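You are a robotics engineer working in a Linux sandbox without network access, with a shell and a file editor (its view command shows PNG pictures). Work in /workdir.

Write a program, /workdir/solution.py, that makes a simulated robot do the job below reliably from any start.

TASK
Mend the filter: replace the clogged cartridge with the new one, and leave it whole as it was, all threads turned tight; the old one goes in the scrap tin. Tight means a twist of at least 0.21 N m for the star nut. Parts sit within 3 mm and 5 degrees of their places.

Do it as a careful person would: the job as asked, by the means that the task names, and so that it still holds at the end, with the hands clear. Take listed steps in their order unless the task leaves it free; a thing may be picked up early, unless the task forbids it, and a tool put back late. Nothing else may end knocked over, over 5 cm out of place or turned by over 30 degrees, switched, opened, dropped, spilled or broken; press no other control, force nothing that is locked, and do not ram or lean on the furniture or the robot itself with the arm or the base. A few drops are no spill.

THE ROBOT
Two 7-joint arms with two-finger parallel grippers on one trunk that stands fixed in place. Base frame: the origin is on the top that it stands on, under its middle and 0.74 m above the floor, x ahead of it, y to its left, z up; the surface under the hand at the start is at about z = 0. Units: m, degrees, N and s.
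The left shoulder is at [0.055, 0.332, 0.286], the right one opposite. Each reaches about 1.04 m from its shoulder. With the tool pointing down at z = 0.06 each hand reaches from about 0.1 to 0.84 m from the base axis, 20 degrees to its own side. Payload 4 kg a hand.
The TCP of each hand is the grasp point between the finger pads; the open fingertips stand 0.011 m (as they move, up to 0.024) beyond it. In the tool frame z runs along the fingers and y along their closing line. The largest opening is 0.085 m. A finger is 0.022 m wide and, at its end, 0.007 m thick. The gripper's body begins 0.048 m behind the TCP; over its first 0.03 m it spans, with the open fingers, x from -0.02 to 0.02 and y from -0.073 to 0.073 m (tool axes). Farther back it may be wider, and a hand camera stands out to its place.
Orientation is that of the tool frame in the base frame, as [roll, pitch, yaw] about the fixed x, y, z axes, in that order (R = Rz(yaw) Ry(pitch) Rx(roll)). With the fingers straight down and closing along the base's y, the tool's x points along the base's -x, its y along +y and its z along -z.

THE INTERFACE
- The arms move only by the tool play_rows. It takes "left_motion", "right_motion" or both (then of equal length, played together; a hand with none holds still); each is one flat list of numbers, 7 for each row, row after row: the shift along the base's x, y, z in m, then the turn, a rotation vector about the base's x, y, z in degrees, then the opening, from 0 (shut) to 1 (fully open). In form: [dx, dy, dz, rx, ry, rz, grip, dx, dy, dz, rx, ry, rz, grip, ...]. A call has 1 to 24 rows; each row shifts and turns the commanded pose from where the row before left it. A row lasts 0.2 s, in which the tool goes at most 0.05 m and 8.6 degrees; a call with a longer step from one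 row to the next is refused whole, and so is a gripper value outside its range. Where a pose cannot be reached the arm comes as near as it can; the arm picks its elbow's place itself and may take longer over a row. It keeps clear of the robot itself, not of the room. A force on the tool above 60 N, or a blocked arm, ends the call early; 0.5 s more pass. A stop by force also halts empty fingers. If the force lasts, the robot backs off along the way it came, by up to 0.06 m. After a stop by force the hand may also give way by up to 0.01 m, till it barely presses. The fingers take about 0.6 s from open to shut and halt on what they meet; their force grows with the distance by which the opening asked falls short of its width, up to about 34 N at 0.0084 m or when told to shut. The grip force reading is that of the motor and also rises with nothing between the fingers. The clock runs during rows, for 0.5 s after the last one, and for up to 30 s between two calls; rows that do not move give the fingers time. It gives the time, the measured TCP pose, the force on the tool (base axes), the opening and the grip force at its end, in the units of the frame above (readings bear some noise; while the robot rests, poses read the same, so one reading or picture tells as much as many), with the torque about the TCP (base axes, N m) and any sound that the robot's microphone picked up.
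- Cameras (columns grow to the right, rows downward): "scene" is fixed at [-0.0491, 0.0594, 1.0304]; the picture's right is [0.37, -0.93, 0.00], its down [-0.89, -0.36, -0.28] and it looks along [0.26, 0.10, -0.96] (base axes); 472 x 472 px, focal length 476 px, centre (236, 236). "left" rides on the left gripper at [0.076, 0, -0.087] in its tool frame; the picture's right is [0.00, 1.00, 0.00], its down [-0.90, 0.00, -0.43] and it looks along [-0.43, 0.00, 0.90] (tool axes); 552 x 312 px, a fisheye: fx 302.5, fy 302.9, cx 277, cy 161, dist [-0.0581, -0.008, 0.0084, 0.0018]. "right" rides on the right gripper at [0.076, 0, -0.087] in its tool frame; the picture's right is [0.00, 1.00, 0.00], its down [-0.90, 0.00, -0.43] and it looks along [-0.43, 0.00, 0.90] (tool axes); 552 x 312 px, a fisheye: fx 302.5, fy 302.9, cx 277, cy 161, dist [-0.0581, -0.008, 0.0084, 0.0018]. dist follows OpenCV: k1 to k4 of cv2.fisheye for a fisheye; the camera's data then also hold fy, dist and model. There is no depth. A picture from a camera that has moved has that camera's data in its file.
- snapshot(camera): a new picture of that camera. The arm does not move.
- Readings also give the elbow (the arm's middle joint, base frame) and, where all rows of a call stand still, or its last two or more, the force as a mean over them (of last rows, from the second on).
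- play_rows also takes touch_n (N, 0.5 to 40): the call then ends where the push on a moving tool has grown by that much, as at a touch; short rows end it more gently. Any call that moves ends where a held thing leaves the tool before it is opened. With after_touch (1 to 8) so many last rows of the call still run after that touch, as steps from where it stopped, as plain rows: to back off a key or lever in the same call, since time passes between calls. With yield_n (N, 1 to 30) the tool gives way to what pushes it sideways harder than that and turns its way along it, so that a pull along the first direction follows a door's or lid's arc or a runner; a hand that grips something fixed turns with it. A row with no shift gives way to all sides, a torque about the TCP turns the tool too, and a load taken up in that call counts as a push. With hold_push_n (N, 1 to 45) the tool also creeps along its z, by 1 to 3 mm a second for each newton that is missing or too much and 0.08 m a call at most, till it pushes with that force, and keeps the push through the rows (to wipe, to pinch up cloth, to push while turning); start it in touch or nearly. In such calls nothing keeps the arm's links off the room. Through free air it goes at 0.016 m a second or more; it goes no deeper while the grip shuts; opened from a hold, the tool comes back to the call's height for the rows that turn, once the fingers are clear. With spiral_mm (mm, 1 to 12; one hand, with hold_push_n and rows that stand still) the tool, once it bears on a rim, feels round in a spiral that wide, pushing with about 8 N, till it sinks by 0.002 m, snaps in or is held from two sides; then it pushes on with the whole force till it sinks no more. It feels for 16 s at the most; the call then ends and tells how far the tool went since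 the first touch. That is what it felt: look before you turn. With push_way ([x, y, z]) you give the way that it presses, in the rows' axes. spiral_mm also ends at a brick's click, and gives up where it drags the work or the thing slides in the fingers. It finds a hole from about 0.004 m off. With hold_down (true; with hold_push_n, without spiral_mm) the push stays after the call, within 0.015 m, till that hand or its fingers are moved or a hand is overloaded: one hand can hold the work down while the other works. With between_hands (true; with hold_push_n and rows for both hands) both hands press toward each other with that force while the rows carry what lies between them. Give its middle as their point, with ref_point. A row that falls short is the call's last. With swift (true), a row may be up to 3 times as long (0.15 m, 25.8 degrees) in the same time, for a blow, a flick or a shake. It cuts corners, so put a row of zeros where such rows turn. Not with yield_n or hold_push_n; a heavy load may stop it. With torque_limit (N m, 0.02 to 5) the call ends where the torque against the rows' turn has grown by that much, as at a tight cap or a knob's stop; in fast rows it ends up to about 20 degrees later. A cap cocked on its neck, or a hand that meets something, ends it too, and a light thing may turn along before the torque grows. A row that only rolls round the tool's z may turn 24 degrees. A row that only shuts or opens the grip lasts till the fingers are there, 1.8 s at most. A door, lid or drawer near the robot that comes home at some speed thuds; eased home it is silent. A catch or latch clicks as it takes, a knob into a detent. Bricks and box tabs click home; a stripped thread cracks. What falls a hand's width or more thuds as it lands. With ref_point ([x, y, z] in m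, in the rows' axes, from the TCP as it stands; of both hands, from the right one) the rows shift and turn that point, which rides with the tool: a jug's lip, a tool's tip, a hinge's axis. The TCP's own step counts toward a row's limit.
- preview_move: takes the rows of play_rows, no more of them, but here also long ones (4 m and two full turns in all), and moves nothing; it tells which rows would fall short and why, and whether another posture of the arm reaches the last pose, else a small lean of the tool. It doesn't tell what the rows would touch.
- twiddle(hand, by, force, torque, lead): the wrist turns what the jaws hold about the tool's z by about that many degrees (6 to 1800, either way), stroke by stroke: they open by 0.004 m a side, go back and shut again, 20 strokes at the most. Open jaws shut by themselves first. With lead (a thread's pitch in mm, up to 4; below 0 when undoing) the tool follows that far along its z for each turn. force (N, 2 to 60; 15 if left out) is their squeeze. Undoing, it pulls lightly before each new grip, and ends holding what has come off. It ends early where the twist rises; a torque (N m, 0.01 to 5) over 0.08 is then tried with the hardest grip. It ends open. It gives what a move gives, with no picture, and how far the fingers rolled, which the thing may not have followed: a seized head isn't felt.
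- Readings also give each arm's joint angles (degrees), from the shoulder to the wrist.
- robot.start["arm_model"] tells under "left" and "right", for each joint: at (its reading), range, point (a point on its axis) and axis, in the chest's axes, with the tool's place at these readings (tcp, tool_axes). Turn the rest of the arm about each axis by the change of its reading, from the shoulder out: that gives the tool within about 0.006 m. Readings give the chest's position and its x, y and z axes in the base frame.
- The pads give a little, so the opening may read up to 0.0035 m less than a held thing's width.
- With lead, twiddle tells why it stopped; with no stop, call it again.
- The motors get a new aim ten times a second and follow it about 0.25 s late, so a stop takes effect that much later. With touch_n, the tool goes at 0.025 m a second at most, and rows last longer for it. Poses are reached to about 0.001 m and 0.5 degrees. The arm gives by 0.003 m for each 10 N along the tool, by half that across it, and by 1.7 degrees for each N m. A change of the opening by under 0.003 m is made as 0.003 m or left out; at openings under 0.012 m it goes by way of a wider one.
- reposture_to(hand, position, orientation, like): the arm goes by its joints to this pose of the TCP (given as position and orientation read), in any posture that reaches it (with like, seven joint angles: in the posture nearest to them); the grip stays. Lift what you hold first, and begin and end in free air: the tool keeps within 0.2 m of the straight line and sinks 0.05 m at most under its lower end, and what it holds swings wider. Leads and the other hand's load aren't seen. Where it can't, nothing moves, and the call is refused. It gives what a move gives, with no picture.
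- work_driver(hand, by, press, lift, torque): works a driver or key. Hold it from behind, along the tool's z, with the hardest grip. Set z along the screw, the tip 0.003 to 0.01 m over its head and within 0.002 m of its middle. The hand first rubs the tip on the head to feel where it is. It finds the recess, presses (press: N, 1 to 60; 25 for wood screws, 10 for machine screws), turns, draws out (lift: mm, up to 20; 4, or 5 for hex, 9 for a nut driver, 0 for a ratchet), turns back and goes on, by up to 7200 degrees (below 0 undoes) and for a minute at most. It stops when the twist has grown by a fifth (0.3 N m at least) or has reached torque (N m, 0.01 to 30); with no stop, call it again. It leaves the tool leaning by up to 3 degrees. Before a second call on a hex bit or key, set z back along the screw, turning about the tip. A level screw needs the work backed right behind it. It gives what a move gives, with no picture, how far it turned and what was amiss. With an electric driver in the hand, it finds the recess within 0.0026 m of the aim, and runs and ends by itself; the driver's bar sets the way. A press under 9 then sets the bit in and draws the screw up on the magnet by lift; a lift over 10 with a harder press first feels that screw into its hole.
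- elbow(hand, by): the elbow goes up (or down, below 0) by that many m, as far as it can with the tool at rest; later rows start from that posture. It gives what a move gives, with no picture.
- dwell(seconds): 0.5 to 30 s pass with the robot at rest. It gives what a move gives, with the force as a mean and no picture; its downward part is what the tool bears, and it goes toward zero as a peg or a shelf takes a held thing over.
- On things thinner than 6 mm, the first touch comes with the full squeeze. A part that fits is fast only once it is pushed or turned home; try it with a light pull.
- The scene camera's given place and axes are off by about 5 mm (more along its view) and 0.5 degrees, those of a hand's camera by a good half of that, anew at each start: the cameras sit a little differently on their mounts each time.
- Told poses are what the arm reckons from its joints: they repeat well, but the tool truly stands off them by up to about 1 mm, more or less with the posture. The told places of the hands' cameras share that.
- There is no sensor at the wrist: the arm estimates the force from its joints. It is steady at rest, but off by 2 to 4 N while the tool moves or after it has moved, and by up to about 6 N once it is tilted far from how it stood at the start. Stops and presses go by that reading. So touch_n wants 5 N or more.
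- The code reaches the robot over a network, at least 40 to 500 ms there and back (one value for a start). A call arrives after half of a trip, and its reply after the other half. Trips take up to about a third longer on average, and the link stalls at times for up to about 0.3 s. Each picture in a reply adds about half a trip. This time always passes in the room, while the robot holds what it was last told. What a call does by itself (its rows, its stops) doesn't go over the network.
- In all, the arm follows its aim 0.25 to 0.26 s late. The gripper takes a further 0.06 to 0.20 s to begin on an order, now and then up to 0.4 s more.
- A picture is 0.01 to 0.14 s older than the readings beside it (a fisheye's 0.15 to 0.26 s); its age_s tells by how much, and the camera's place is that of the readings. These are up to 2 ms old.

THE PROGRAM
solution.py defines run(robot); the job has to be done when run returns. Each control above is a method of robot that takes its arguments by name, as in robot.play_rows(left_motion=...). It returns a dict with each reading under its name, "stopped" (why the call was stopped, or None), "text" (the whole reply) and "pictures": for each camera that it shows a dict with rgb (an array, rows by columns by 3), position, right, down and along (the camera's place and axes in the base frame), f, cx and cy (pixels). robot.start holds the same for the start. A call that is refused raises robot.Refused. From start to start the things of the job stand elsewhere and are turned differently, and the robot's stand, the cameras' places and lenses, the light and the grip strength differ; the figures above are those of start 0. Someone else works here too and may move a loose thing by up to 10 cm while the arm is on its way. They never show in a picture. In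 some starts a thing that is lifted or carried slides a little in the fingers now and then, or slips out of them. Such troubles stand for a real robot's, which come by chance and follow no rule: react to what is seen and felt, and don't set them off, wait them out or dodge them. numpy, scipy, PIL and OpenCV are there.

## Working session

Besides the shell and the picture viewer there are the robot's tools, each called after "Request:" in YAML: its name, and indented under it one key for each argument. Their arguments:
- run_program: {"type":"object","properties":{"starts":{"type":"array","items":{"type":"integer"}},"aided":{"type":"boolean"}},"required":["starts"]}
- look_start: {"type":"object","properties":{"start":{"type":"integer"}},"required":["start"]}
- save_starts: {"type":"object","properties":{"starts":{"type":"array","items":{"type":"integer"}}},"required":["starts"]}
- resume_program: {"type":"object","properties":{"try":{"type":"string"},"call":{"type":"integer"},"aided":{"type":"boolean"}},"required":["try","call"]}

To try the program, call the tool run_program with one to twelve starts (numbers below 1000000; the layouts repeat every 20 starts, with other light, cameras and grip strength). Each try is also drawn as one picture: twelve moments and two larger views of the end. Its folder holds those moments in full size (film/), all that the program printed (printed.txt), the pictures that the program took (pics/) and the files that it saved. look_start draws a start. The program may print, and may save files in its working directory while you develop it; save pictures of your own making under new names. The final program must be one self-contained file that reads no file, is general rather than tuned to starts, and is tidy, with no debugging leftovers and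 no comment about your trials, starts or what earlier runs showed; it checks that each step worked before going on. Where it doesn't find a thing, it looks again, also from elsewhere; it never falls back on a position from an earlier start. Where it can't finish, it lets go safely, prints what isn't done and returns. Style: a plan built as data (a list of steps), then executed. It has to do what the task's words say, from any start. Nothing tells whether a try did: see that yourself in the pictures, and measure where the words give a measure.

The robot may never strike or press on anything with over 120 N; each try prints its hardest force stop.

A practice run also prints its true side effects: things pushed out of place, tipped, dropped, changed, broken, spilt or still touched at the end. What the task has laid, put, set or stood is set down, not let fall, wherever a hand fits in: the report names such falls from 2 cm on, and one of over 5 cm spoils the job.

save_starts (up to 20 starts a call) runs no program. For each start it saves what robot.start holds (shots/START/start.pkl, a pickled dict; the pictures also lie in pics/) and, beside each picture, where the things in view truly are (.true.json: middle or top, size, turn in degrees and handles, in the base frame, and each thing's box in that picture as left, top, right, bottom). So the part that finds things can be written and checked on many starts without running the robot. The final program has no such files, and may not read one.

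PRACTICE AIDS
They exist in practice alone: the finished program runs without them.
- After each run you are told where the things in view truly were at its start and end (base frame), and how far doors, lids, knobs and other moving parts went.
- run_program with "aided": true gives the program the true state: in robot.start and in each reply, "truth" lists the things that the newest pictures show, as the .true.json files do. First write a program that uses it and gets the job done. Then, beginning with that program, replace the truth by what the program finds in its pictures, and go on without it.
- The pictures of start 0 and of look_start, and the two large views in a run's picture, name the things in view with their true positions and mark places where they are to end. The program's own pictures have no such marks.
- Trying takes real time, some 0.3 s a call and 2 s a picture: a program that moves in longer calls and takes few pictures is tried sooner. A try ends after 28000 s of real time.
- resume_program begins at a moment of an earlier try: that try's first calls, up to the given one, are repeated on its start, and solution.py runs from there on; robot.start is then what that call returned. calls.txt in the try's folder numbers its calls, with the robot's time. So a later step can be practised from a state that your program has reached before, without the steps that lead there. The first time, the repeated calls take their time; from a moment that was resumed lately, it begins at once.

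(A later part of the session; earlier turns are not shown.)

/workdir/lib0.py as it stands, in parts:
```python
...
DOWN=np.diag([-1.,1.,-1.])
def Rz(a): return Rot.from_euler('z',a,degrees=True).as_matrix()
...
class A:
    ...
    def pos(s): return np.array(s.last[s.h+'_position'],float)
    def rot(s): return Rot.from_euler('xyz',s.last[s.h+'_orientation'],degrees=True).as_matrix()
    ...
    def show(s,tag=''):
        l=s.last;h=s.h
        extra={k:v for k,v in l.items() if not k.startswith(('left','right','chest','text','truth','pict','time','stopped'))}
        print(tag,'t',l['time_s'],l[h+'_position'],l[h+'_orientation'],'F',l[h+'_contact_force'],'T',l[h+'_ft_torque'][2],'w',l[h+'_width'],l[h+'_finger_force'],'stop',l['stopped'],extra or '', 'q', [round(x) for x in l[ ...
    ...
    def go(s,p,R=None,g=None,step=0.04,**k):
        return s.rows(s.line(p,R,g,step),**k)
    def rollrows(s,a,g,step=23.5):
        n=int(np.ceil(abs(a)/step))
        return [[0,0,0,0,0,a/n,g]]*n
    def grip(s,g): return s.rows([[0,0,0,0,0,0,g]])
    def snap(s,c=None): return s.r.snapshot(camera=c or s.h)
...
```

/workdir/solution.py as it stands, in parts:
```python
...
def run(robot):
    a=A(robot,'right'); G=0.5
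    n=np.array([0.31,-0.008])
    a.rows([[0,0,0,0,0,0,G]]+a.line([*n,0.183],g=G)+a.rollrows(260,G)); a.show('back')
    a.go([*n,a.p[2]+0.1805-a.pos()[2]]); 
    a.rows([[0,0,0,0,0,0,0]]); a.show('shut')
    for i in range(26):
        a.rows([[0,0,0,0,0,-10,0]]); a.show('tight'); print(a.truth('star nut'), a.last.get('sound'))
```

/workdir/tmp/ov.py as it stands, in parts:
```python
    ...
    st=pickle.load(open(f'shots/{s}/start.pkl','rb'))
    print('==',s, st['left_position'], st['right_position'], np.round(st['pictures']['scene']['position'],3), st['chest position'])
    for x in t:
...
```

```bash
cd /workdir; cat > body.py <<'E'
LOG=[]
def shot(a,tag):
    r=a.snap(); pic=r['pictures'][a.h]
    LOG.append(dict(tag=tag,hand=a.h,pic=pic,truth=r['truth'],p=a.pos(),R=a.rot(),w=a.last[a.h+'_width']))
    return {(t['name']):t for t in r['truth']}, r['truth']
def rep(tr,name): print('   ',name,[(t['centre'],t['yaw'],t['tilt']) for t in tr if t['name']==name])
def goto(a,p,yaw,g=None,**k):
    cur=a.yaw
    if abs(yaw-cur)>1e-6:
        n=int(max(np.ceil(abs(yaw-cur)/8.4),np.ceil(np.linalg.norm(np.array(p)-a.p)/0.04)))
        d=(np.array(p)-a.p)/n
        fix=Rot.from_matrix(Rz(cur)@DOWN@a.R.T).as_rotvec(degrees=True)
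        rows=[[0,0,0,*fix,a.g]]+[[*d,0,0,(yaw-cur)/n,a.g if g is None else g]]*n
        a.yaw=yaw
        return a.rows(rows)
    return a.go(p,Rz(yaw)@DOWN,g,**k)
def nut_off(a,n):
    G=0.5
    goto(a,[*n,0.25],-90,G); shot(a,'nut on rod above')
    a.rows(a.rollrows(-210,G)); a.yaw=-300
    goto(a,[*n,0.1805],-300,step=0.015)
    for i in range(10):
        dz=0.00052 if i<6 else 0.002
        a.rows([[0,0,0,0,0,0,0]]+[[0,0,dz,0,0,0,0]]+a.rollrows(150,0)+[[0,0,dz,0,0,0,0]]+a.rollrows(150,0)); a.yaw=0; a.show('undo')
        if i>=6:
            z0=a.pos()[2]
            a.rows([[0,0,0.005,0,0,0,0]]); a.show('pull')
            if a.pos()[2]-z0>0.003: break
            a.rows([[0,0,z0-a.p[2],0,0,0,0]])
        a.rows([[0,0,0,0,0,0,G]]+a.rollrows(-300,G))
    goto(a,[*n,0.25],0,step=0.015); rep(shot(a,'nut held')[1],'star nut')
def put(a,xy,yaw,z,g,name,top):
    goto(a,[*xy,a.p[2]],yaw); goto(a,[*xy,z+0.012],yaw); rep(shot(a,name+' held low')[1],name)
    goto(a,[*xy,z-0.005],yaw,step=0.002,touch_n=6); a.show('put')
    a.grip(g); goto(a,[*xy,z+0.03],yaw,step=0.015);rep(shot(a,name+' parked near')[1],name)
    goto(a,[*xy,top],yaw); rep(shot(a,name+' parked')[1],name)
def run(robot):
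  try:
    L=A(robot,'left'); a=A(robot,'right'); L.yaw=a.yaw=0
    tr={t['name']:t for t in robot.start['truth']}
    c=np.array(tr['filter head']['centre'][:2]); u=np.array([0,0.058])
    goto(L,[0.25,0.40,0.42],0); shot(L,'survey')
    goto(a,[0.25,-0.25,0.42],0); shot(a,'survey')
    goto(a,[0.25,0.0,0.42],0); shot(a,'survey')
    for yaw in (0,-90,-180):
        goto(a,[*c,0.26],yaw); shot(a,'cal')
    for k,s in enumerate((-1,1)):
        nut_off(a,c+s*u)
        put(a,[0.42-0.07*k,-0.13],0,0.032,0.55,'star nut',0.26)
    goto(a,[*c,0.26],-90,1.); shot(a,'head on')
    goto(a,[*c,0.20],-90); shot(a,'head on')
    goto(a,[*c,0.1625],-90,step=0.01); shot(a,'head on'); a.grip(0); a.show('head'); shot(a,'head held seat')
    goto(a,[*c,0.195],-90,step=0.003); a.show('up'); goto(a,[*c,0.26],-90); rep(shot(a,'head held')[1],'filter head')
    put(a,[0.38,-0.30],-90,0.026,1.,'filter head',0.26)
    goto(a,[*c,0.26],-90,1.); shot(a,'sleeve on')
    goto(a,[*c,0.19],-90); shot(a,'sleeve on')
    goto(a,[*c,0.14],-90,step=0.01); shot(a,'sleeve on'); a.grip(0); a.show('sleeve'); shot(a,'sleeve held seat')
    goto(a,[*c,0.16],-90,step=0.003); a.show('up'); goto(a,[*c,0.30],-90,step=0.015); a.show('up'); rep(shot(a,'sleeve held')[1],'clear sleeve')
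    put(a,[0.24,-0.28],-90,0.108,1.,'clear sleeve',0.30)
    goto(L,[*c,0.30],90); shot(L,'old on')
    goto(L,[*c,0.19],90,0.75); shot(L,'old on')
    goto(L,[*c,0.14],90,step=0.01); shot(L,'old on'); L.grip(0); L.show('old'); shot(L,'old held seat')
    for i in range(8):
        goto(L,[*c,0.143+0.003*i],90,step=0.003); L.show('pull')
    goto(L,[*c,0.29],90); rep(shot(L,'old held')[1],'clogged cartridge')
    goto(a,[0.28,-0.2,0.30],-90);
    t=np.array(tr['scrap tin']['centre'][:2])
    put(L,t,90,0.106,0.75,'clogged cartridge',0.3)
    goto(L,[0.25,0.40,0.42],0); shot(L,'survey')
    goto(a,[*c,0.26],-90); shot(a,'empty')
    goto(a,[*c,0.19],-90); shot(a,'empty')
    goto(a,[*c,0.14],-90,0.75); shot(a,'empty')
    goto(a,[*c,0.26],-90);
    goto(a,[0.25,-0.25,0.42],0); shot(a,'survey')
  finally:
    pickle.dump(LOG,open('log.pkl','wb'))
E
cat lib0.py body.py > solution.py
```

```text
(no output)
```

Request:
run_program:
  starts: [0]
  aided: true

```text
start 0: the program ran to its end; ended at 388 s after 157 calls; force stops 0; side effects: none; picture: runs/009_start0/film.png
truly, at the start (base frame, m): new cartridge middle [0.204, -0.147, 0.049], turned -167.0 degrees; clear sleeve middle [0.31, 0.05, 0.087], turned -90.0 degrees; filter head middle [0.31, 0.05, 0.155], turned -90.0 degrees; star nut middle [0.31, 0.108, 0.163], turned -90.0 degrees; star nut middle [0.31, -0.008, 0.163], turned -90.0 degrees; clogged cartridge middle [0.31, 0.05, 0.087], turned -90.0 degrees; flt scrap top [0.232, 0.348, 0.004], turned -53.0 degrees; wine filter leaflet middle [0.535, 0.167, 0.133], turned -103.0 degrees; scrap tin middle [0.232, 0.348, 0.02], turned -53.0 degrees
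truly, at the end (base frame, m): new cartridge middle [0.204, -0.147, 0.049], turned -167.0 degrees; clear sleeve middle [0.239, -0.28, 0.055], turned -91.0 degrees; filter head middle [0.38, -0.3, 0.019], turned -90.0 degrees; star nut middle [0.352, -0.131, 0.009], turned 155.0 degrees; star nut middle [0.421, -0.131, 0.009], turned 155.0 degrees; clogged cartridge middle [0.235, 0.348, 0.053], turned -90.0 degrees; flt scrap top [0.232, 0.348, 0.004], turned -53.0 degrees; scrap tin middle [0.232, 0.348, 0.02], turned -53.0 degrees
 filter head [([0.38, -0.3, 0.019], -90.0, 0)]
sleeve t 305.0 [0.3099, 0.0496, 0.1403] [180.0, 0.2, 89.8] F [-0.3, -1.7, 1.7] T 0.18 w 0.058 33.3 stop None  q [25, 41, -51, 98, 37, 60, 1]
up t 307.9 [0.3106, 0.0494, 0.1605] [180.0, 0.0, 89.8] F [-1.4, 0.8, -0.7] T 0.15 w 0.058 33.4 stop None  q [24, 39, -53, 96, 35, 62, 2]
up t 310.8 [0.31, 0.0495, 0.3009] [-180.0, 0.0, 89.9] F [0.4, -0.7, -0.6] T 0.25 w 0.058 33.4 stop None  q [22, 31, -58, 81, 26, 82, 10]
    clear sleeve [([0.31, 0.051, 0.248], -90.0, 0)]
    clear sleeve [([0.241, -0.28, 0.067], -90.0, 0)]
put t 320.1 [0.2415, -0.2802, 0.1135] [-179.9, 0.0, 89.9] F [-0.1, 0.5, -0.2] T 0.22 w 0.058 33.9 stop None  q [-47, 34, -87, 145, 51, 46, 10]
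    clear sleeve [([0.239, -0.28, 0.055], -91.0, 0)]
    clear sleeve [([0.239, -0.28, 0.055], -91.0, 0)]
old t 338.2 [0.311, 0.0496, 0.1403] [-179.8, 0.0, -90.0] F [0.8, -0.4, 0.8] T 0.15 w 0.04 33.4 stop None  q [-112, -25, -148, 113, -17, 46, 63]
pull t 340.2 [0.3109, 0.0493, 0.1434] [-179.8, 0.0, -90.0] F [-1.3, -0.5, -1.3] T 0.11 w 0.04 33.9 stop None  q [-111, -24, -148, 113, -17, 47, 63]
pull t 341.5 [0.3109, 0.0494, 0.1465] [-179.8, 0.0, -90.0] F [-0.9, -0.8, -0.4] T 0.09 w 0.04 33.9 stop None  q [-111, -24, -148, 113, -17, 48, 63]
pull t 342.8 [0.3111, 0.0494, 0.1499] [-179.8, 0.0, -90.0] F [0.5, -0.8, 0.5] T 0.11 w 0.04 33.4 stop None  q [-112, -23, -149, 113, -16, 48, 61]
pull t 344.1 [0.3112, 0.0497, 0.1525] [-179.8, 0.0, -90.0] F [-0.5, -1.4, 0.2] T 0.1 w 0.04 33.6 stop None  q [-112, -23, -149, 112, -15, 48, 61]
pull t 345.4 [0.3112, 0.05, 0.1556] [-179.8, 0.0, -90.0] F [-3.0, -0.1, 1.5] T 0.1 w 0.04 33.1 stop None  q [-112, -23, -149, 112, -15, 49, 61]
pull t 346.7 [0.3109, 0.05, 0.1585] [-179.8, 0.0, -90.0] F [-1.7, -1.6, 0.8] T 0.06 w 0.04 33.7 stop None  q [-112, -22, -149, 112, -15, 49, 61]
pull t 348.1 [0.3109, 0.0497, 0.1616] [-179.8, 0.0, -90.0] F [-1.4, 0.5, 0.4] T 0.1 w 0.04 33.7 stop None  q [-112, -22, -149, 112, -15, 50, 61]
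pull t 349.4 [0.3109, 0.0498, 0.1646] [-179.8, 0.0, -90.0] F [-1.5, -2.2, -3.0] T 0.15 w 0.04 33.5 stop None  q [-111, -22, -148, 111, -14, 50, 60]
    clogged cartridge [([0.31, 0.05, 0.236], -90.0, 0)]
    clogged cartridge [([0.234, 0.348, 0.077], -90.0, 1)]
put t 363.7 [0.236, 0.3475, 0.1279] [179.7, -0.1, -89.9] F [-0.5, 0.0, 0.5] T 0.14 w 0.04 33.2 stop None  q [-76, 24, -88, 145, 38, 41, 48]
    clogged cartridge [([0.235, 0.348, 0.053], -90.0, 0)]
    clogged cartridge [([0.235, 0.348, 0.053], -90.0, 0)]
```

```bash
cd /workdir; D=$(ls -d runs/* | tail -1); cat $D/printed.txt | sed 's/ q \[.*//;s/stopped in row.*//' | cut -c1-200; tail -2 $D/calls.txt; ls $D
```

```text
undo t 36.4 [0.3086, -0.008, 0.1824] [179.7, 0.1, -179.8] F [-3.7, 1.5, 0.7] T 0.27 w 0.0296 34.2 stop None 
undo t 47.5 [0.3089, -0.0078, 0.1832] [179.8, 0.0, -179.6] F [-4.6, 2.7, 0.4] T 0.19 w 0.0296 33.4 stop None 
undo t 59.1 [0.3086, -0.0079, 0.1845] [179.7, -0.2, -179.5] F [-5.8, 0.7, 0.2] T 0.23 w 0.03 34.0 stop None 
undo t 71.1 [0.3089, -0.008, 0.1856] [179.7, 0.1, -179.7] F [-3.8, 1.6, 0.5] T 0.2 w 0.0296 33.6 stop None 
undo t 83.0 [0.3087, -0.0078, 0.186] [179.8, -0.1, -179.7] F [-3.8, 1.4, 1.4] T 0.19 w 0.0296 34.2 stop None 
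undo t 94.2 [0.309, -0.008, 0.1876] [179.7, -0.1, -179.6] F [-3.5, 2.9, 0.7] T 0.2 w 0.03 33.9 stop None 
undo t 105.7 [0.3088, -0.0078, 0.1884] [179.8, -0.1, -179.8] F [-4.0, 3.3, -10.4] T 0.14 w 0.0291 33.8 stop None 
pull t 106.8 [0.3088, -0.0079, 0.1885] [179.7, -0.3, -179.8] F [-3.0, 5.9, -21.3] T 0.18 w 0.0291 33.8 stop None 
undo t 119.2 [0.3094, -0.0085, 0.1929] [180.0, -0.1, 179.9] F [-0.6, 0.9, 0.8] T 0.31 w 0.03 33.8 stop None 
pull t 120.3 [0.3095, -0.0084, 0.1978] [179.9, -0.1, 179.7] F [-1.1, 0.1, 0.3] T 0.22 w 0.03 33.6 stop None 
    star nut [([0.31, 0.108, 0.163], -90.0, 0), ([0.31, -0.008, 0.231], 155.0, 0)]
    star nut [([0.31, 0.108, 0.163], -90.0, 0), ([0.42, -0.131, 0.025], 155.0, 0)]
put t 131.4 [0.4203, -0.1308, 0.0281] [-180.0, -0.2, 179.7] F [0.7, -1.0, 3.6] T 0.33 w 0.03 33.6 stop None 
    star nut [([0.31, 0.108, 0.163], -90.0, 0), ([0.421, -0.131, 0.009], 155.0, 0)]
    star nut [([0.31, 0.108, 0.163], -90.0, 0), ([0.421, -0.131, 0.009], 155.0, 0)]
undo t 153.8 [0.3088, 0.108, 0.181] [179.8, -0.1, -179.4] F [-4.8, 2.7, 0.4] T 0.19 w 0.0296 34.5 stop None 
undo t 166.1 [0.3083, 0.1082, 0.1821] [179.8, -0.2, -179.5] F [-4.6, 1.7, 2.7] T 0.2 w 0.0296 33.8 stop None 
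undo t 178.8 [0.3089, 0.1081, 0.1831] [179.8, -0.1, -179.6] F [-3.4, 3.7, -1.0] T 0.13 w 0.03 34.1 stop None 
undo t 190.6 [0.3086, 0.1083, 0.1841] [179.8, -0.1, -179.8] F [-5.6, 2.5, 0.0] T 0.22 w 0.0296 34.0 stop None 
undo t 203.1 [0.3084, 0.108, 0.1857] [179.7, 0.0, -179.5] F [-5.2, 2.6, 0.4] T 0.29 w 0.0296 34.4 stop None 
undo t 215.7 [0.3086, 0.1082, 0.1868] [179.7, -0.2, -179.8] F [-4.2, 0.7, 1.1] T 0.2 w 0.0296 33.5 stop None 
undo t 227.8 [0.3089, 0.1081, 0.1879] [179.8, 0.0, -179.9] F [-4.1, 3.8, -5.1] T 0.12 w 0.0291 33.4 stop None 
pull t 228.9 [0.3089, 0.108, 0.1879] [179.7, -0.1, -179.9] F [-4.0, 7.2, -15.0] T 0.12 w 0.0291 33.8 stop None 
undo t 242.4 [0.3093, 0.1076, 0.1922] [179.8, -0.1, -179.8] F [-4.1, 2.1, 1.0] T 0.21 w 0.03 33.4 stop None 
pull t 244.3 [0.3092, 0.1076, 0.197] [-180.0, 0.0, 179.8] F [0.3, 0.2, -0.7] T 0.25 w 0.03 34.0 stop None 
    star nut [([0.311, 0.107, 0.232], 155.0, 0), ([0.421, -0.131, 0.009], 155.0, 0)]
    star nut [([0.351, -0.131, 0.026], 155.0, 0), ([0.421, -0.131, 0.009], 155.0, 0)]
put t 256.6 [0.3499, -0.131, 0.0268] [-180.0, -0.1, 179.8] F [1.0, 0.0, 1.2] T 0.27 w 0.03 34.0 stop None 
    star nut [([0.352, -0.131, 0.009], 155.0, 0), ([0.421, -0.131, 0.009], 155.0, 0)]
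    star nut [([0.352, -0.131, 0.009], 155.0, 0), ([0.421, -0.131, 0.009], 155.0, 0)]
head t 273.2 [0.3101, 0.0497, 0.1633] [-179.8, -0.1, 89.7] F [-1.1, 0.4, 1.6] T 0.11 w 0.062 33.7 stop None 
up t 277.7 [0.3096, 0.0491, 0.1948] [-179.8, -0.1, 89.7] F [-0.6, 0.1, -1.9] T 0.28 w 0.062 34.0 stop None 
    filter head [([0.31, 0.05, 0.253], -90.0, 0)]
    filter head [([0.38, -0.3, 0.031], -90.0, 0)]
put t 287.7 [0.3797, -0.3002, 0.0265] [180.0, 0.0, 89.9] F [0.3, -1.2, -0.8] T 0.2 w 0.062 33.8 stop 
    filter head [([0.38, -0.3, 0.019], -90.0, 0)]
    filter head [([0.38, -0.3, 0.019], -90.0, 0)]
sleeve t 305.0 [0.3099, 0.0496, 0.1403] [180.0, 0.2, 89.8] F [-0.3, -1.7, 1.7] T 0.18 w 0.058 33.3 stop None 
up t 307.9 [0.3106, 0.0494, 0.1605] [180.0, 0.0, 89.8] F [-1.4, 0.8, -0.7] T 0.15 w 0.058 33.4 stop None 
up t 310.8 [0.31, 0.0495, 0.3009] [-180.0, 0.0, 89.9] F [0.4, -0.7, -0.6] T 0.25 w 0.058 33.4 stop None 
    clear sleeve [([0.31, 0.051, 0.248], -90.0, 0)]
    clear sleeve [([0.241, -0.28, 0.067], -90.0, 0)]
put t 320.1 [0.2415, -0.2802, 0.1135] [-179.9, 0.0, 89.9] F [-0.1, 0.5, -0.2] T 0.22 w 0.058 33.9 stop None 
    clear sleeve [([0.239, -0.28, 0.055], -91.0, 0)]
    clear sleeve [([0.239, -0.28, 0.055], -91.0, 0)]
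old t 338.2 [0.311, 0.0496, 0.1403] [-179.8, 0.0, -90.0] F [0.8, -0.4, 0.8] T 0.15 w 0.04 33.4 stop None 
pull t 340.2 [0.3109, 0.0493, 0.1434] [-179.8, 0.0, -90.0] F [-1.3, -0.5, -1.3] T 0.11 w 0.04 33.9 stop None 
pull t 341.5 [0.3109, 0.0494, 0.1465] [-179.8, 0.0, -90.0] F [-0.9, -0.8, -0.4] T 0.09 w 0.04 33.9 stop None 
pull t 342.8 [0.3111, 0.0494, 0.1499] [-179.8, 0.0, -90.0] F [0.5, -0.8, 0.5] T 0.11 w 0.04 33.4 stop None 
pull t 344.1 [0.3112, 0.0497, 0.1525] [-179.8, 0.0, -90.0] F [-0.5, -1.4, 0.2] T 0.1 w 0.04 33.6 stop None 
pull t 345.4 [0.3112, 0.05, 0.1556] [-179.8, 0.0, -90.0] F [-3.0, -0.1, 1.5] T 0.1 w 0.04 33.1 stop None 
pull t 346.7 [0.3109, 0.05, 0.1585] [-179.8, 0.0, -90.0] F [-1.7, -1.6, 0.8] T 0.06 w 0.04 33.7 stop None 
pull t 348.1 [0.3109, 0.0497, 0.1616] [-179.8, 0.0, -90.0] F [-1.4, 0.5, 0.4] T 0.1 w 0.04 33.7 stop None 
pull t 349.4 [0.3109, 0.0498, 0.1646] [-179.8, 0.0, -90.0] F [-1.5, -2.2, -3.0] T 0.15 w 0.04 33.5 stop None 
    clogged cartridge [([0.31, 0.05, 0.236], -90.0, 0)]
    clogged cartridge [([0.234, 0.348, 0.077], -90.0, 1)]
put t 363.7 [0.236, 0.3475, 0.1279] [179.7, -0.1, -89.9] F [-0.5, 0.0, 0.5] T 0.14 w 0.04 33.2 stop None 
    clogged cartridge [([0.235, 0.348, 0.053], -90.0, 0)]
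    clogged cartridge [([0.235, 0.348, 0.053], -90.0, 0)]
156 387.0 s play_rows
157 387.4 s snapshot
calls.txt
film
film.png
log.pkl
pics
printed.txt
solution.py
```

```bash
cd /workdir; cat > tmp/showlog.py <<'E'
import sys,pickle,numpy as np
from PIL import Image, ImageDraw
L=pickle.load(open(sys.argv[1],'rb')); cols=int(sys.argv[2]); sc=float(sys.argv[3]); idx=[int(x) for x in sys.argv[4:]]
if not idx:
    print([(i,l['tag']) for i,l in enumerate(L)]); sys.exit()
w,h=int(552*sc),int(312*sc)
M=Image.new('RGB',(w*cols,h*((len(idx)+cols-1)//cols)))
for k,i in enumerate(idx):
    im=Image.fromarray(L[i]['pic']['rgb']).resize((w,h),Image.LANCZOS)
    ImageDraw.Draw(im).text((3,3),f"{i} {L[i]['tag']}",fill=(255,255,0)); M.paste(im,((k%cols)*w,(k//cols)*h))
M.save('tmp/m.png')
E
python3 tmp/showlog.py runs/009_start0/log.pkl 3 1
```

```text
[(0, 'survey'), (1, 'survey'), (2, 'survey'), (3, 'cal'), (4, 'cal'), (5, 'cal'), (6, 'nut on rod above'), (7, 'nut held'), (8, 'star nut held low'), (9, 'star nut parked near'), (10, 'star nut parked'), (11, 'nut on rod above'), (12, 'nut held'), (13, 'star nut held low'), (14, 'star nut parked near'), (15, 'star nut parked'), (16, 'head on'), (17, 'head on'), (18, 'head on'), (19, 'head held seat'), (20, 'head held'), (21, 'filter head held low'), (22, 'filter head parked near'), (23, 'filter head parked'), (24, 'sleeve on'), (25, 'sleeve on'), (26, 'sleeve on'), (27, 'sleeve held seat'), (28, 'sleeve held'), (29, 'clear sleeve held low'), (30, 'clear sleeve parked near'), (31, 'clear sleeve parked'), (32, 'old on'), (33, 'old on'), (34, 'old on'), (35, 'old held seat'), (36, 'old held'), (37, 'clogged cartridge held low'), (38, 'clogged cartridge parked near'), (39, 'clogged cartridge parked'), (40, 'survey'), (41, 'empty'), (42, 'empty'),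 (43, 'empty'), (44, 'survey')]
```

```bash
cd /workdir; python3 tmp/showlog.py runs/009_start0/log.pkl 3 1.2 4 14 17 19 20 22 25 27 28 30 33 35 36 42 44
```

```text
(no output)
```

View /workdir/tmp/m.png

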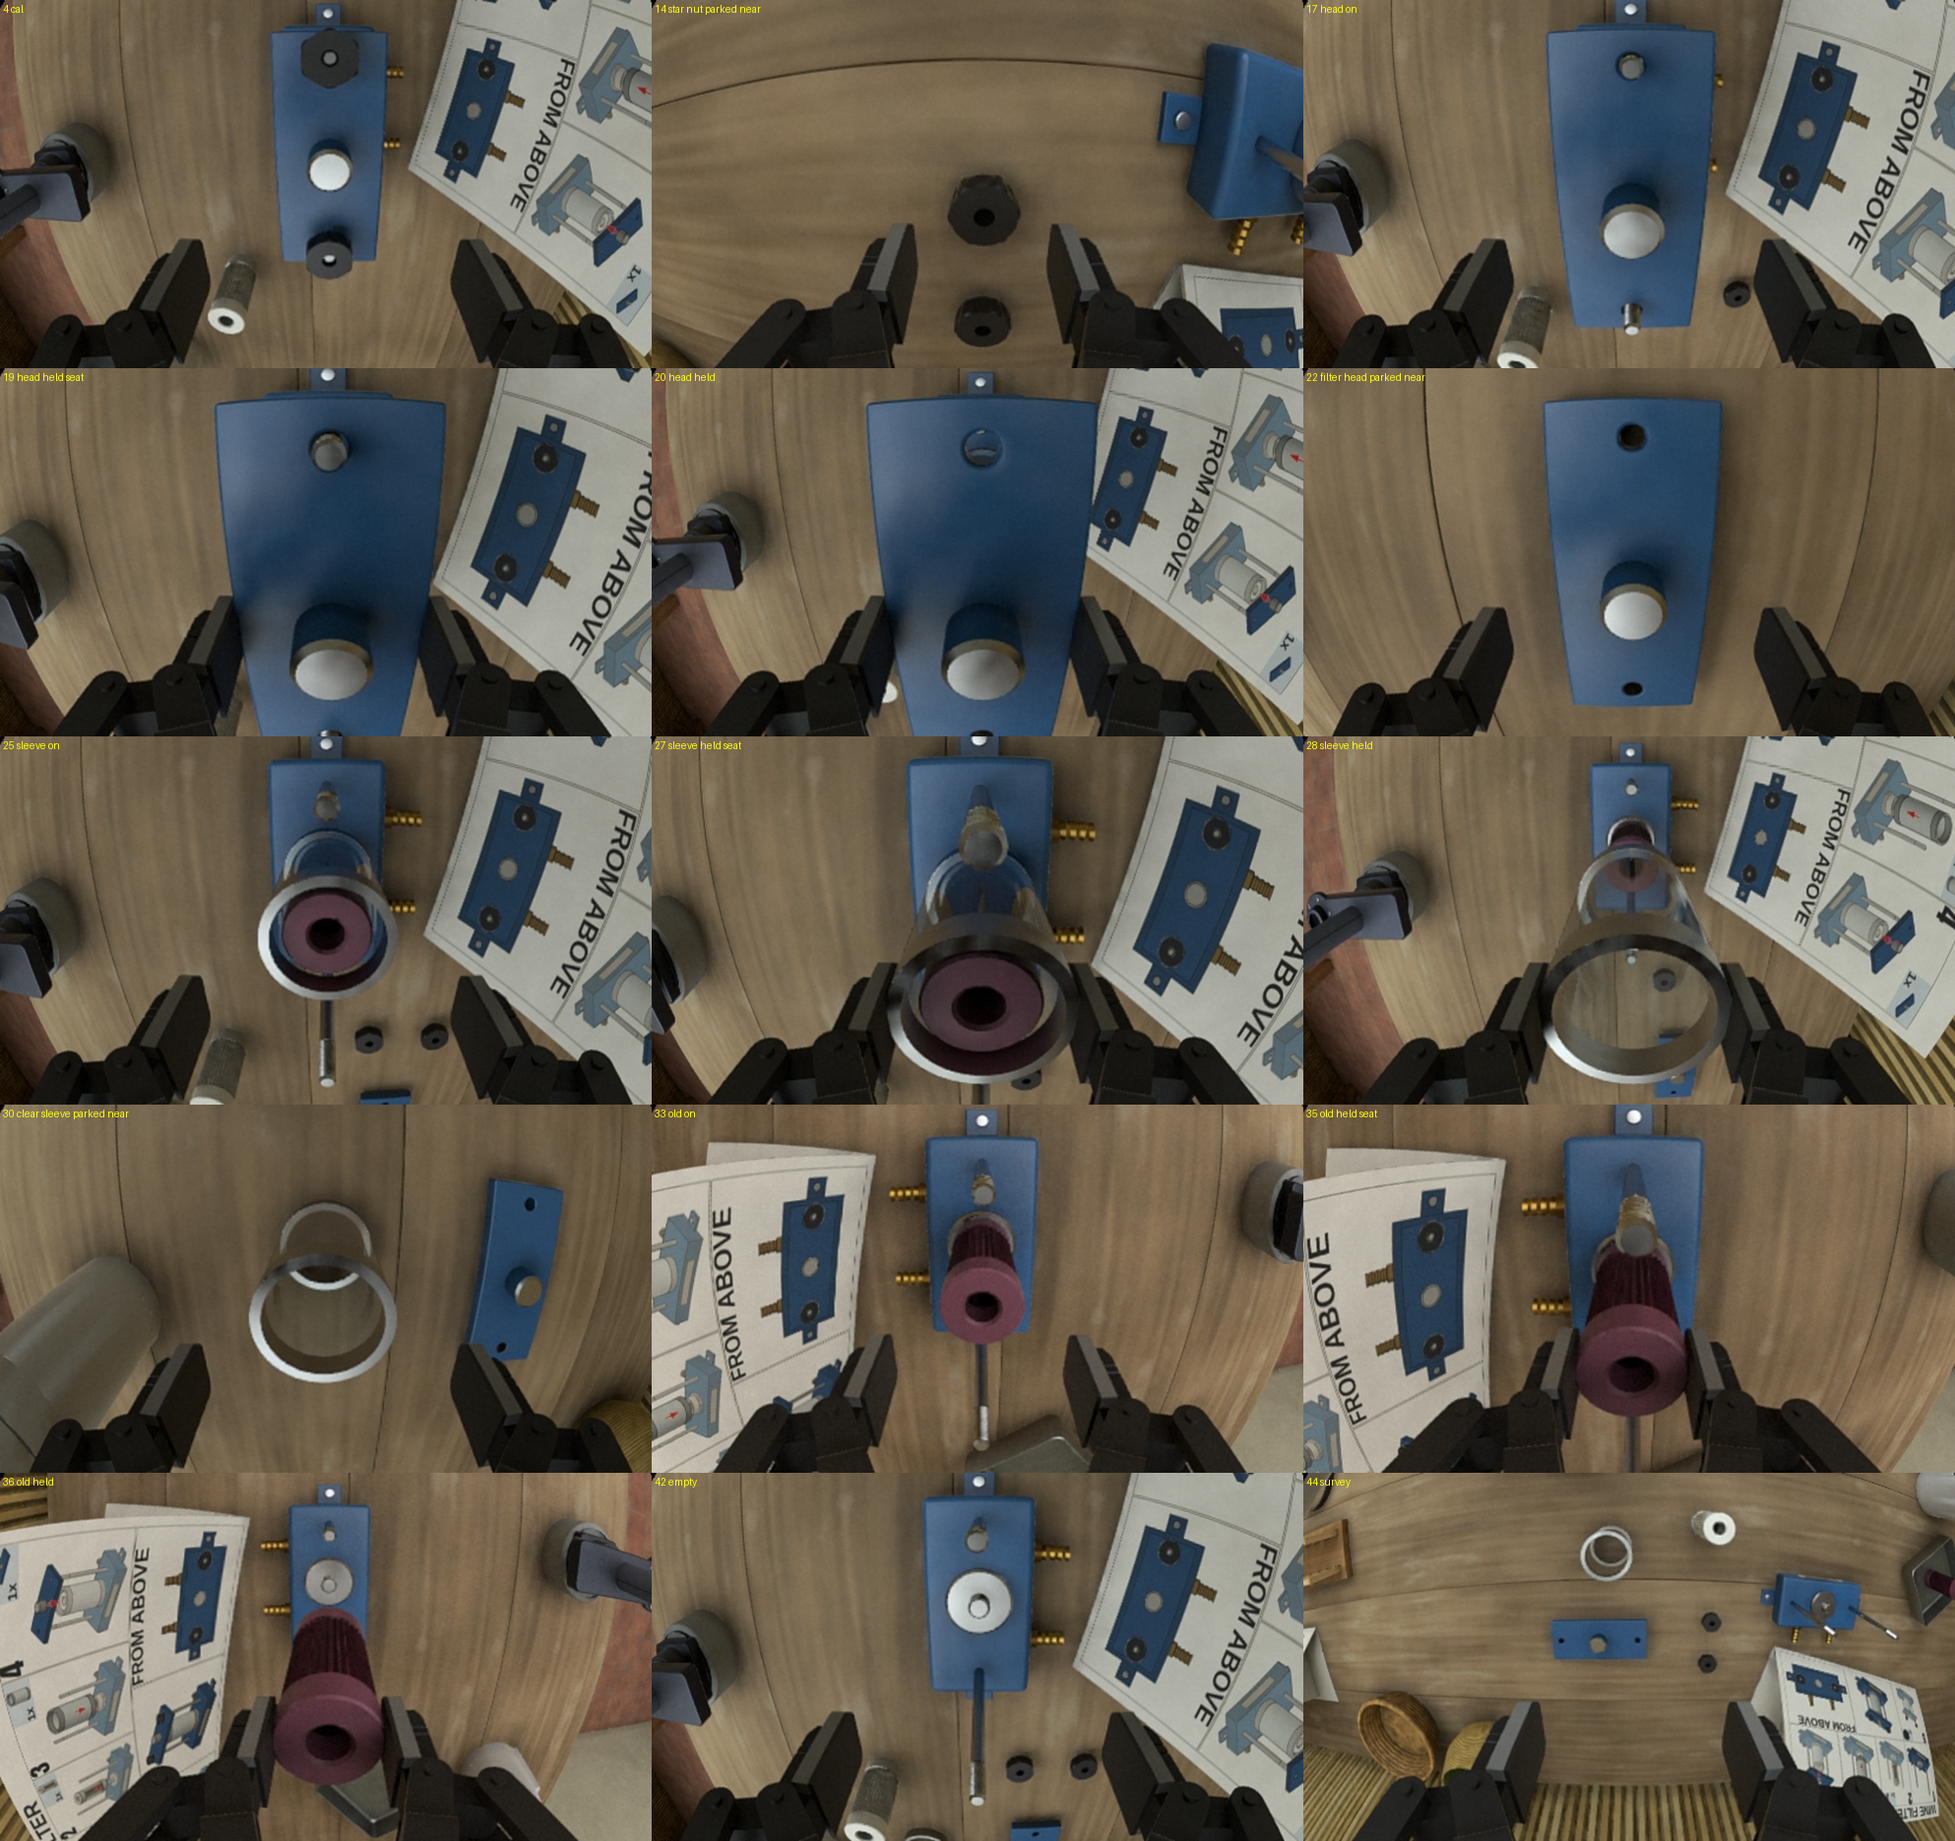

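```bash
cd /workdir; python3 - <<'E'
s=open('body.py').read()
open('lib1.py','w').write(s[:s.index('def run(robot)')])
E
cat > body.py <<'E'
def probe(a,c,name,offs,ztop,zseat):
    for off in offs:
        goto(a,[*(c+off),ztop],-90)
        goto(a,[*(c+off),zseat-0.004],-90,step=0.003,touch_n=8); a.show('touch %s'%(off,)); rep(shot(a,name+' probe')[1],name)
        goto(a,[*(c+off),ztop],-90,step=0.01)
def run(robot):
  try:
    a=A(robot,'right'); a.yaw=0
    c=np.array([0.31,0.05]); n=np.array([0.204,-0.147])
    goto(a,[*n,0.2],-90,0.8); shot(a,'new'); goto(a,[*n,0.14],-90); shot(a,'new')
    goto(a,[*n,0.102],-90,step=0.01); a.grip(0); a.show('new'); shot(a,'new held')
    goto(a,[*n,0.29],-90); rep(shot(a,'new held')[1],'new cartridge'); goto(a,[*c,0.29],-90); goto(a,[*c,0.175],-90,step=0.02);shot(a,'new held')
    probe(a,c,'new cartridge',[(0,0.005),(0,0.003),(0,0.002),(0,0.001),(0,0)],0.17,0.14)
    goto(a,[*(c+[0,0.004]),0.165],-90)
    a.rows([[0,0,0,0,0,0,0]]*2,hold_push_n=10,spiral_mm=6); a.show('spiral'); rep(shot(a,'new seated')[1],'new cartridge')
    a.grip(0.8); goto(a,[*c,0.19],-90,step=0.02); rep(shot(a,'new seated')[1],'new cartridge'); goto(a,[*c,0.30],-90,1.)
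    n=np.array([0.239,-0.28]); goto(a,[*n,0.30],-90); goto(a,[*n,0.115],-90,step=0.03); a.show();a.grip(0); a.show('sleeve')
    goto(a,[*n,0.31],-90); rep(shot(a,'sleeve held')[1],'clear sleeve'); goto(a,[*c,0.31],-90); goto(a,[*c,0.26],-90); shot(a,'sleeve held');goto(a,[*c,0.17],-90,step=0.01); a.show()
    probe(a,c,'clear sleeve',[(0,0.003),(0,0.002),(0,0.001),(0,0)],0.165,0.147)
    goto(a,[*(c+[0,0.003]),0.16],-90)
    a.rows([[0,0,0,0,0,0,0]]*2,hold_push_n=10,spiral_mm=5); a.show('spiral'); rep(shot(a,'sleeve seated')[1],'clear sleeve')
    a.grip(1); goto(a,[*c,0.19],-90,step=0.02); rep(shot(a,'sleeve seated')[1],'clear sleeve'); goto(a,[*c,0.26],-90,1.)
    n=np.array([0.38,-0.30]); goto(a,[*n,0.26],-90); goto(a,[*n,0.06],-90);goto(a,[*n,0.026],-90,step=0.01); a.grip(0); a.show('head')
    goto(a,[*n,0.26],-90); rep(shot(a,'head held')[1],'filter head'); goto(a,[*c,0.26],-90); goto(a,[*c,0.20],-90); shot(a,'head held')
    probe(a,c,'filter head',[(0,0.003),(0,0.002),(0,0.001),(0,0),(0.002,0)],0.198,0.163)
    goto(a,[*(c+[0.001,0.003]),0.195],-90)
    a.rows([[0,0,0,0,0,0,0]]*2,hold_push_n=10,spiral_mm=5); a.show('spiral'); rep(shot(a,'head seated')[1],'filter head')
    a.grip(1); goto(a,[*c,0.2],-90,step=0.02); print(shot(a,'head seated')[1]); goto(a,[*c,0.26],-90,1.)
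  finally:
    pickle.dump(LOG,open('log.pkl','wb'))
E
cat lib0.py lib1.py body.py > solution.py
```

```text
(no output)
```

Request:
resume_program:
  try: "009_start0"
  call: 157
  aided: true

```text
start 0: the program ran to its end; ended at 596 s after 107 calls; force stops 0; side effects: none; picture: runs/010_start0/film.png
truly, at the start (base frame, m): new cartridge middle [0.204, -0.147, 0.049], turned -167.0 degrees; clear sleeve middle [0.31, 0.05, 0.087], turned -90.0 degrees; filter head middle [0.31, 0.05, 0.155], turned -90.0 degrees; star nut middle [0.31, 0.108, 0.163], turned -90.0 degrees; star nut middle [0.31, -0.008, 0.163], turned -90.0 degrees; clogged cartridge middle [0.31, 0.05, 0.087], turned -90.0 degrees; flt scrap top [0.232, 0.348, 0.004], turned -53.0 degrees; wine filter leaflet middle [0.535, 0.167, 0.133], turned -103.0 degrees; scrap tin middle [0.232, 0.348, 0.02], turned -53.0 degrees
truly, at the end (base frame, m): new cartridge middle [0.31, 0.05, 0.087], turned -170.0 degrees; clear sleeve middle [0.31, 0.051, 0.087], turned -94.0 degrees; filter head middle [0.309, 0.051, 0.156], turned -90.0 degrees; star nut middle [0.352, -0.131, 0.009], turned 155.0 degrees; star nut middle [0.421, -0.131, 0.009], turned 155.0 degrees; clogged cartridge middle [0.235, 0.348, 0.053], turned -90.0 degrees; flt scrap top [0.232, 0.348, 0.004], turned -53.0 degrees; wine filter leaflet middle [0.535, 0.167, 0.133], turned -103.0 degrees; scrap tin middle [0.232, 0.348, 0.02], turned -53.0 degrees
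asked; the commanded pose now lies on the row's line, as far along as the tool got  q [24, 37, -53, 94, 32, 65, 5]
    filter head [([0.31, 0.053, 0.182], -90.0, 1)]
touch (0, 0) t 569.3 [0.3107, 0.05, 0.1854] [180.0, -0.2, 89.8] F [1.0, 1.4, -1.8] T 0.19 w 0.062 33.6 stop stopped in row 7 (right hand): the force on the tool changed by as much as was asked; the commanded pose now lies on the row's line, as far along as the tool got  q [24, 37, -53, 94, 32, 65, 5]
    filter head [([0.311, 0.053, 0.182], -90.0, 1)]
touch (0.002, 0) t 574.7 [0.3119, 0.0494, 0.1853] [180.0, -0.2, 89.8] F [-1.0, 1.3, -1.7] T 0.23 w 0.062 33.5 stop stopped in row 7 (right hand): the force on the tool changed by as much as was asked; the commanded pose now lies on the row's line, as far along as the tool got  q [24, 37, -52, 94, 32, 65, 5]
    filter head [([0.313, 0.052, 0.182], -90.0, 1)]
spiral t 589.6 [0.3087, 0.0483, 0.1585] [179.9, -0.2, 90.2] F [0.8, 0.7, -1.5] T 0.29 w 0.062 33.6 stop stopped in row 2 (right hand): it sank and bears again, or is held from two sides; the commanded pose is now the measured one {'the right tool went since the first touch': [-0.0021, -0.0055, -0.0267]} q [25, 38, -50, 97, 33, 60, 4]
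    filter head [([0.309, 0.051, 0.156], -90.0, 0)]
[{'name': 'new cartridge', 'centre': [0.31, 0.05, 0.087], 'size': [0.04, 0.04, 0.097], 'yaw': -170.0, 'tilt': 0, 'foot_top_z': [0.038, 0.135]}, {'name': 'clear sleeve', 'centre': [0.31, 0.051, 0.087], 'size': [0.058, 0.058, 0.11], 'yaw': -94.0, 'tilt': 0, 'foot_top_z': [0.032, 0.142]}, {'name': 'filter head', 'centre': [0.309, 0.051, 0.156], 'size': [0.144, 0.062, 0.037], 'yaw': -90.0, 'tilt': 0, 'foot_top_z': [0.137, 0.174]}, {'name': 'star nut', 'centre': [0.352, -0.131, 0.009], 'size': [0.03, 0.03, 0.018], 'yaw': 155.0, 'tilt': 0, 'foot_top_z': [0.0, 0.018]}, {'name': 'star nut', 'centre': [0.421, -0.131, 0.009], 'size': [0.03, 0.03, 0.018], 'yaw': 155.0, 'tilt': 0, 'foot_top_z': [0.0, 0.018]}, {'name': 'clogged cartridge', 'centre': [0.235, 0.348, 0.053], 'size': [0.04, 0.04, 0.097], 'yaw': -90.0, 'tilt': 0, 'foot_top_z': [0.004, 0.101]}, {'name': 'flt scrap', 'top': [0.232, 0.348, 0.004], 'size': [0.154, 0.124], 'yaw': -53.0}, {'name': 'wine filter leaflet', 'centre': [0.535, 0.167, 0.133], 'size': [0.42, 0.193, 0.265], 'yaw': -103.0, 'tilt': 0, 'foot_top_z': [0.0, 0.265]}, {'name': 'scrap tin', 'centre': [0.232, 0.348, 0.02], 'size': [0.16, 0.13, 0.04], 'yaw': -53.0, 'tilt': 0, 'foot_top_z': [0.0, 0.04]}]
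```

```bash
cd /workdir; D=$(ls -d runs/* | tail -1); cat $D/printed.txt | sed 's/ q \[.*//;s/stopped in row [0-9]* (right hand)//;s/; the commanded[^{]*//' | cut -c1-260; tail -2 $D/calls.txt; ls $D
```

```text
new t 397.2 [0.2042, -0.1462, 0.1023] [-180.0, 0.1, 90.0] F [0.0, 0.6, 1.2] T 0.23 w 0.0396 33.5 stop None 
    new cartridge [([0.204, -0.147, 0.237], -167.0, 0)]
touch (0, 0.005) t 409.2 [0.311, 0.0556, 0.154] [-179.8, 0.1, 90.1] F [-0.1, -0.6, 1.0] T 0.26 w 0.0396 34.1 stop : the force on the tool changed by as much as was asked
    new cartridge [([0.311, 0.054, 0.1], -167.0, 1)]
touch (0, 0.003) t 416.4 [0.3096, 0.0532, 0.1405] [-179.9, 0.3, 90.1] F [0.4, -0.6, 1.8] T 0.33 w 0.0396 33.4 stop : the force on the tool changed by as much as was asked
    new cartridge [([0.31, 0.051, 0.087], -167.0, 1)]
touch (0, 0.002) t 423.3 [0.3092, 0.0519, 0.1404] [179.8, -0.4, 90.1] F [-0.8, -0.4, 0.2] T 0.25 w 0.0396 33.4 stop : the force on the tool changed by as much as was asked
    new cartridge [([0.31, 0.051, 0.087], -167.0, 0)]
touch (0, 0.001) t 430.1 [0.3101, 0.0518, 0.1402] [-179.9, 0.0, 89.6] F [0.0, 0.5, 2.1] T 0.27 w 0.0396 33.2 stop : the force on the tool changed by as much as was asked
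    new cartridge [([0.31, 0.05, 0.087], -167.0, 1)]
touch (0, 0) t 436.9 [0.3104, 0.0496, 0.1406] [-179.7, -0.2, 90.1] F [-0.7, 1.9, 1.6] T 0.22 w 0.0392 34.1 stop : the force on the tool changed by as much as was asked
    new cartridge [([0.31, 0.049, 0.087], -167.0, 1)]
spiral t 459.3 [0.3109, 0.0511, 0.1388] [179.8, -0.1, 87.9] F [-2.2, 2.1, 9.1] T 0.26 w 0.0392 33.2 stop None {'the right tool went since the first touch': [0.0011, -0.0018, -0.0015]}
    new cartridge [([0.311, 0.05, 0.087], -169.0, 1)]
    new cartridge [([0.31, 0.05, 0.087], -170.0, 0)]
 t 471.3 [0.2402, -0.2819, 0.1182] [-179.7, 0.4, 90.2] F [0.1, 0.6, -0.1] T 0.24 w 0.0853 0.0 stop None 
sleeve t 473.3 [0.2396, -0.2824, 0.1179] [-179.7, 0.4, 89.9] F [-0.8, 0.2, 0.5] T 0.28 w 0.058 34.1 stop None 
    clear sleeve [([0.239, -0.28, 0.25], -91.0, 0)]
 t 484.5 [0.3111, 0.0475, 0.1739] [-179.7, 0.4, 89.9] F [-0.8, 0.3, 0.6] T 0.35 w 0.058 34.2 stop None 
touch (0, 0.003) t 488.8 [0.3111, 0.0516, 0.155] [-179.7, 0.4, 89.8] F [-0.9, 1.6, 0.0] T 0.27 w 0.058 33.7 stop : the force on the tool changed by as much as was asked
    clear sleeve [([0.311, 0.053, 0.093], -91.0, 1)]
touch (0, 0.002) t 494.3 [0.3093, 0.0513, 0.1505] [179.9, 0.3, 90.4] F [-0.1, -0.1, 2.1] T 0.27 w 0.058 33.4 stop : the force on the tool changed by as much as was asked
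    clear sleeve [([0.31, 0.052, 0.088], -91.0, 2)]
touch (0, 0.001) t 499.8 [0.31, 0.0505, 0.1504] [-180.0, -0.2, 89.8] F [0.1, -1.6, 1.8] T 0.1 w 0.058 33.6 stop : the force on the tool changed by as much as was asked
    clear sleeve [([0.311, 0.052, 0.088], -91.0, 2)]
touch (0, 0) t 505.2 [0.3103, 0.0504, 0.1503] [-179.9, -0.3, 89.8] F [-0.5, 0.3, 2.7] T 0.18 w 0.058 33.8 stop : the force on the tool changed by as much as was asked
    clear sleeve [([0.311, 0.052, 0.088], -91.0, 2)]
spiral t 526.2 [0.3129, 0.0544, 0.1503] [-179.1, -0.1, 89.7] F [-5.5, 2.2, 7.7] T 0.2 w 0.058 34.1 stop None {'the right tool went since the first touch': [0.0029, 0.0013, -0.0006]}
    clear sleeve [([0.312, 0.054, 0.089], -92.0, 4)]
    clear sleeve [([0.31, 0.05, 0.087], -94.0, 0)]
head t 540.6 [0.383, -0.3023, 0.0224] [179.1, 0.3, 89.8] F [0.4, 0.4, 2.7] T 0.25 w 0.062 34.2 stop None 
    filter head [([0.383, -0.3, 0.252], -90.0, 0)]
touch (0, 0.003) t 552.8 [0.3134, 0.0511, 0.1853] [179.2, 0.4, 89.8] F [1.2, 0.0, -0.9] T 0.39 w 0.062 34.0 stop : the force on the tool changed by as much as was asked
    filter head [([0.314, 0.054, 0.182], -90.0, 0)]
touch (0, 0.002) t 558.5 [0.3101, 0.0528, 0.1856] [179.7, 0.3, 89.8] F [1.0, 1.6, -0.9] T 0.26 w 0.062 33.8 stop : the force on the tool changed by as much as was asked
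    filter head [([0.311, 0.055, 0.182], -90.0, 0)]
touch (0, 0.001) t 563.9 [0.3094, 0.0507, 0.1854] [179.9, -0.1, 90.3] F [0.2, 1.6, -2.8] T 0.19 w 0.062 34.3 stop : the force on the tool changed by as much as was asked
    filter head [([0.31, 0.053, 0.182], -90.0, 1)]
touch (0, 0) t 569.3 [0.3107, 0.05, 0.1854] [180.0, -0.2, 89.8] F [1.0, 1.4, -1.8] T 0.19 w 0.062 33.6 stop : the force on the tool changed by as much as was asked
    filter head [([0.311, 0.053, 0.182], -90.0, 1)]
touch (0.002, 0) t 574.7 [0.3119, 0.0494, 0.1853] [180.0, -0.2, 89.8] F [-1.0, 1.3, -1.7] T 0.23 w 0.062 33.5 stop : the force on the tool changed by as much as was asked
    filter head [([0.313, 0.052, 0.182], -90.0, 1)]
spiral t 589.6 [0.3087, 0.0483, 0.1585] [179.9, -0.2, 90.2] F [0.8, 0.7, -1.5] T 0.29 w 0.062 33.6 stop : it sank and bears again, or is held from two sides{'the right tool went since the first touch': [-0.0021, -0.0055, -0.0267]}
    filter head [([0.309, 0.051, 0.156], -90.0, 0)]
[{'name': 'new cartridge', 'centre': [0.31, 0.05, 0.087], 'size': [0.04, 0.04, 0.097], 'yaw': -170.0, 'tilt': 0, 'foot_top_z': [0.038, 0.135]}, {'name': 'clear sleeve', 'centre': [0.31, 0.051, 0.087], 'size': [0.058, 0.058, 0.11], 'yaw': -94.0, 'tilt': 0, 'foo
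263 593.7 s snapshot
264 595.9 s play_rows
calls.txt
film
film.png
log.pkl
pics
printed.txt
solution.py
```

```bash
cd /workdir; cat > body.py <<'E'
def run(robot):
  try:
    L=A(robot,'left'); a=A(robot,'right'); L.yaw=a.yaw=0
    goto(L,[0.22,0.36,0.42],0); shot(L,'survey')
    goto(a,[0.22,-0.36,0.42],0); t0,_=shot(a,'survey')
    goto(L,[0.24,0.14,0.42],0); t2,_=shot(L,'survey')
    goto(a,[0.24,-0.14,0.42],0); t1,_=shot(a,'survey')
    tr={**t0,**t2,**t1}
    n=np.array(tr['new cartridge']['centre'][:2]); c=np.array(tr['filter head']['centre'][:2])
    if np.hypot(n[0]-0.06,n[1]+0.33)<0.24:
        goto(a,[0.3,-0.55,0.42],0); a=L; s=1
    else:
        goto(L,[0.25,0.42,0.42],0); s=-1
    for yaw in (0,90*s,180*s):
        goto(a,[*c,0.25],yaw); shot(a,'cal')
    goto(a,[*c,0.3],90*s)
    yaw=0 if abs(n[1]-c[1])>0.16 and n[0]<0.4 else 90*s
    if abs(n[1]-c[1])<0.17 and abs(n[0]-c[0])<0.07: yaw=-90 if n[1]>c[1] else 90
    if yaw*s<0: yaw=270*s
    for k in range(3):
        goto(a,[*n,0.3],yaw,0.8); goto(a,[*n,0.2],yaw)
        t,_=shot(a,'new'); rep(_,'new cartridge')
        if 'new cartridge' not in t or t['new cartridge']['tilt']>10: return
        n2=np.array(t['new cartridge']['centre'][:2])
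        if np.linalg.norm(n2-n)>0.005: print('MOVED',n,n2); n=n2; goto(a,[*n,0.2],yaw)
        goto(a,[*n,0.102],yaw,step=0.02); a.grip(0); a.show('grip')
        goto(a,[*n,0.29],yaw); a.show('up'); rep(shot(a,'new held')[1],'new cartridge')
        if a.last[a.h+'_width']<0.02: goto(a,[*n,0.29],yaw,1.); shot(a,'dropped'); return
        goto(a,[*c,0.29],yaw); a.show('over'); rep(shot(a,'new held')[1],'new cartridge')
        if a.last[a.h+'_width']<0.02: goto(a,[*n,0.29],yaw,1.); shot(a,'dropped'); return
        goto(a,[*n,0.29],yaw); goto(a,[*n,0.13],yaw); a.show('low'); rep(shot(a,'new held')[1],'new cartridge')
        goto(a,[*n,0.095],yaw,step=0.004,touch_n=7); a.grip(0.8)
    goto(a,[*n,0.3],yaw)
  finally:
    pickle.dump(LOG,open('log.pkl','wb'))
E
cat lib0.py lib1.py body.py > solution.py
```

```text
(no output)
```

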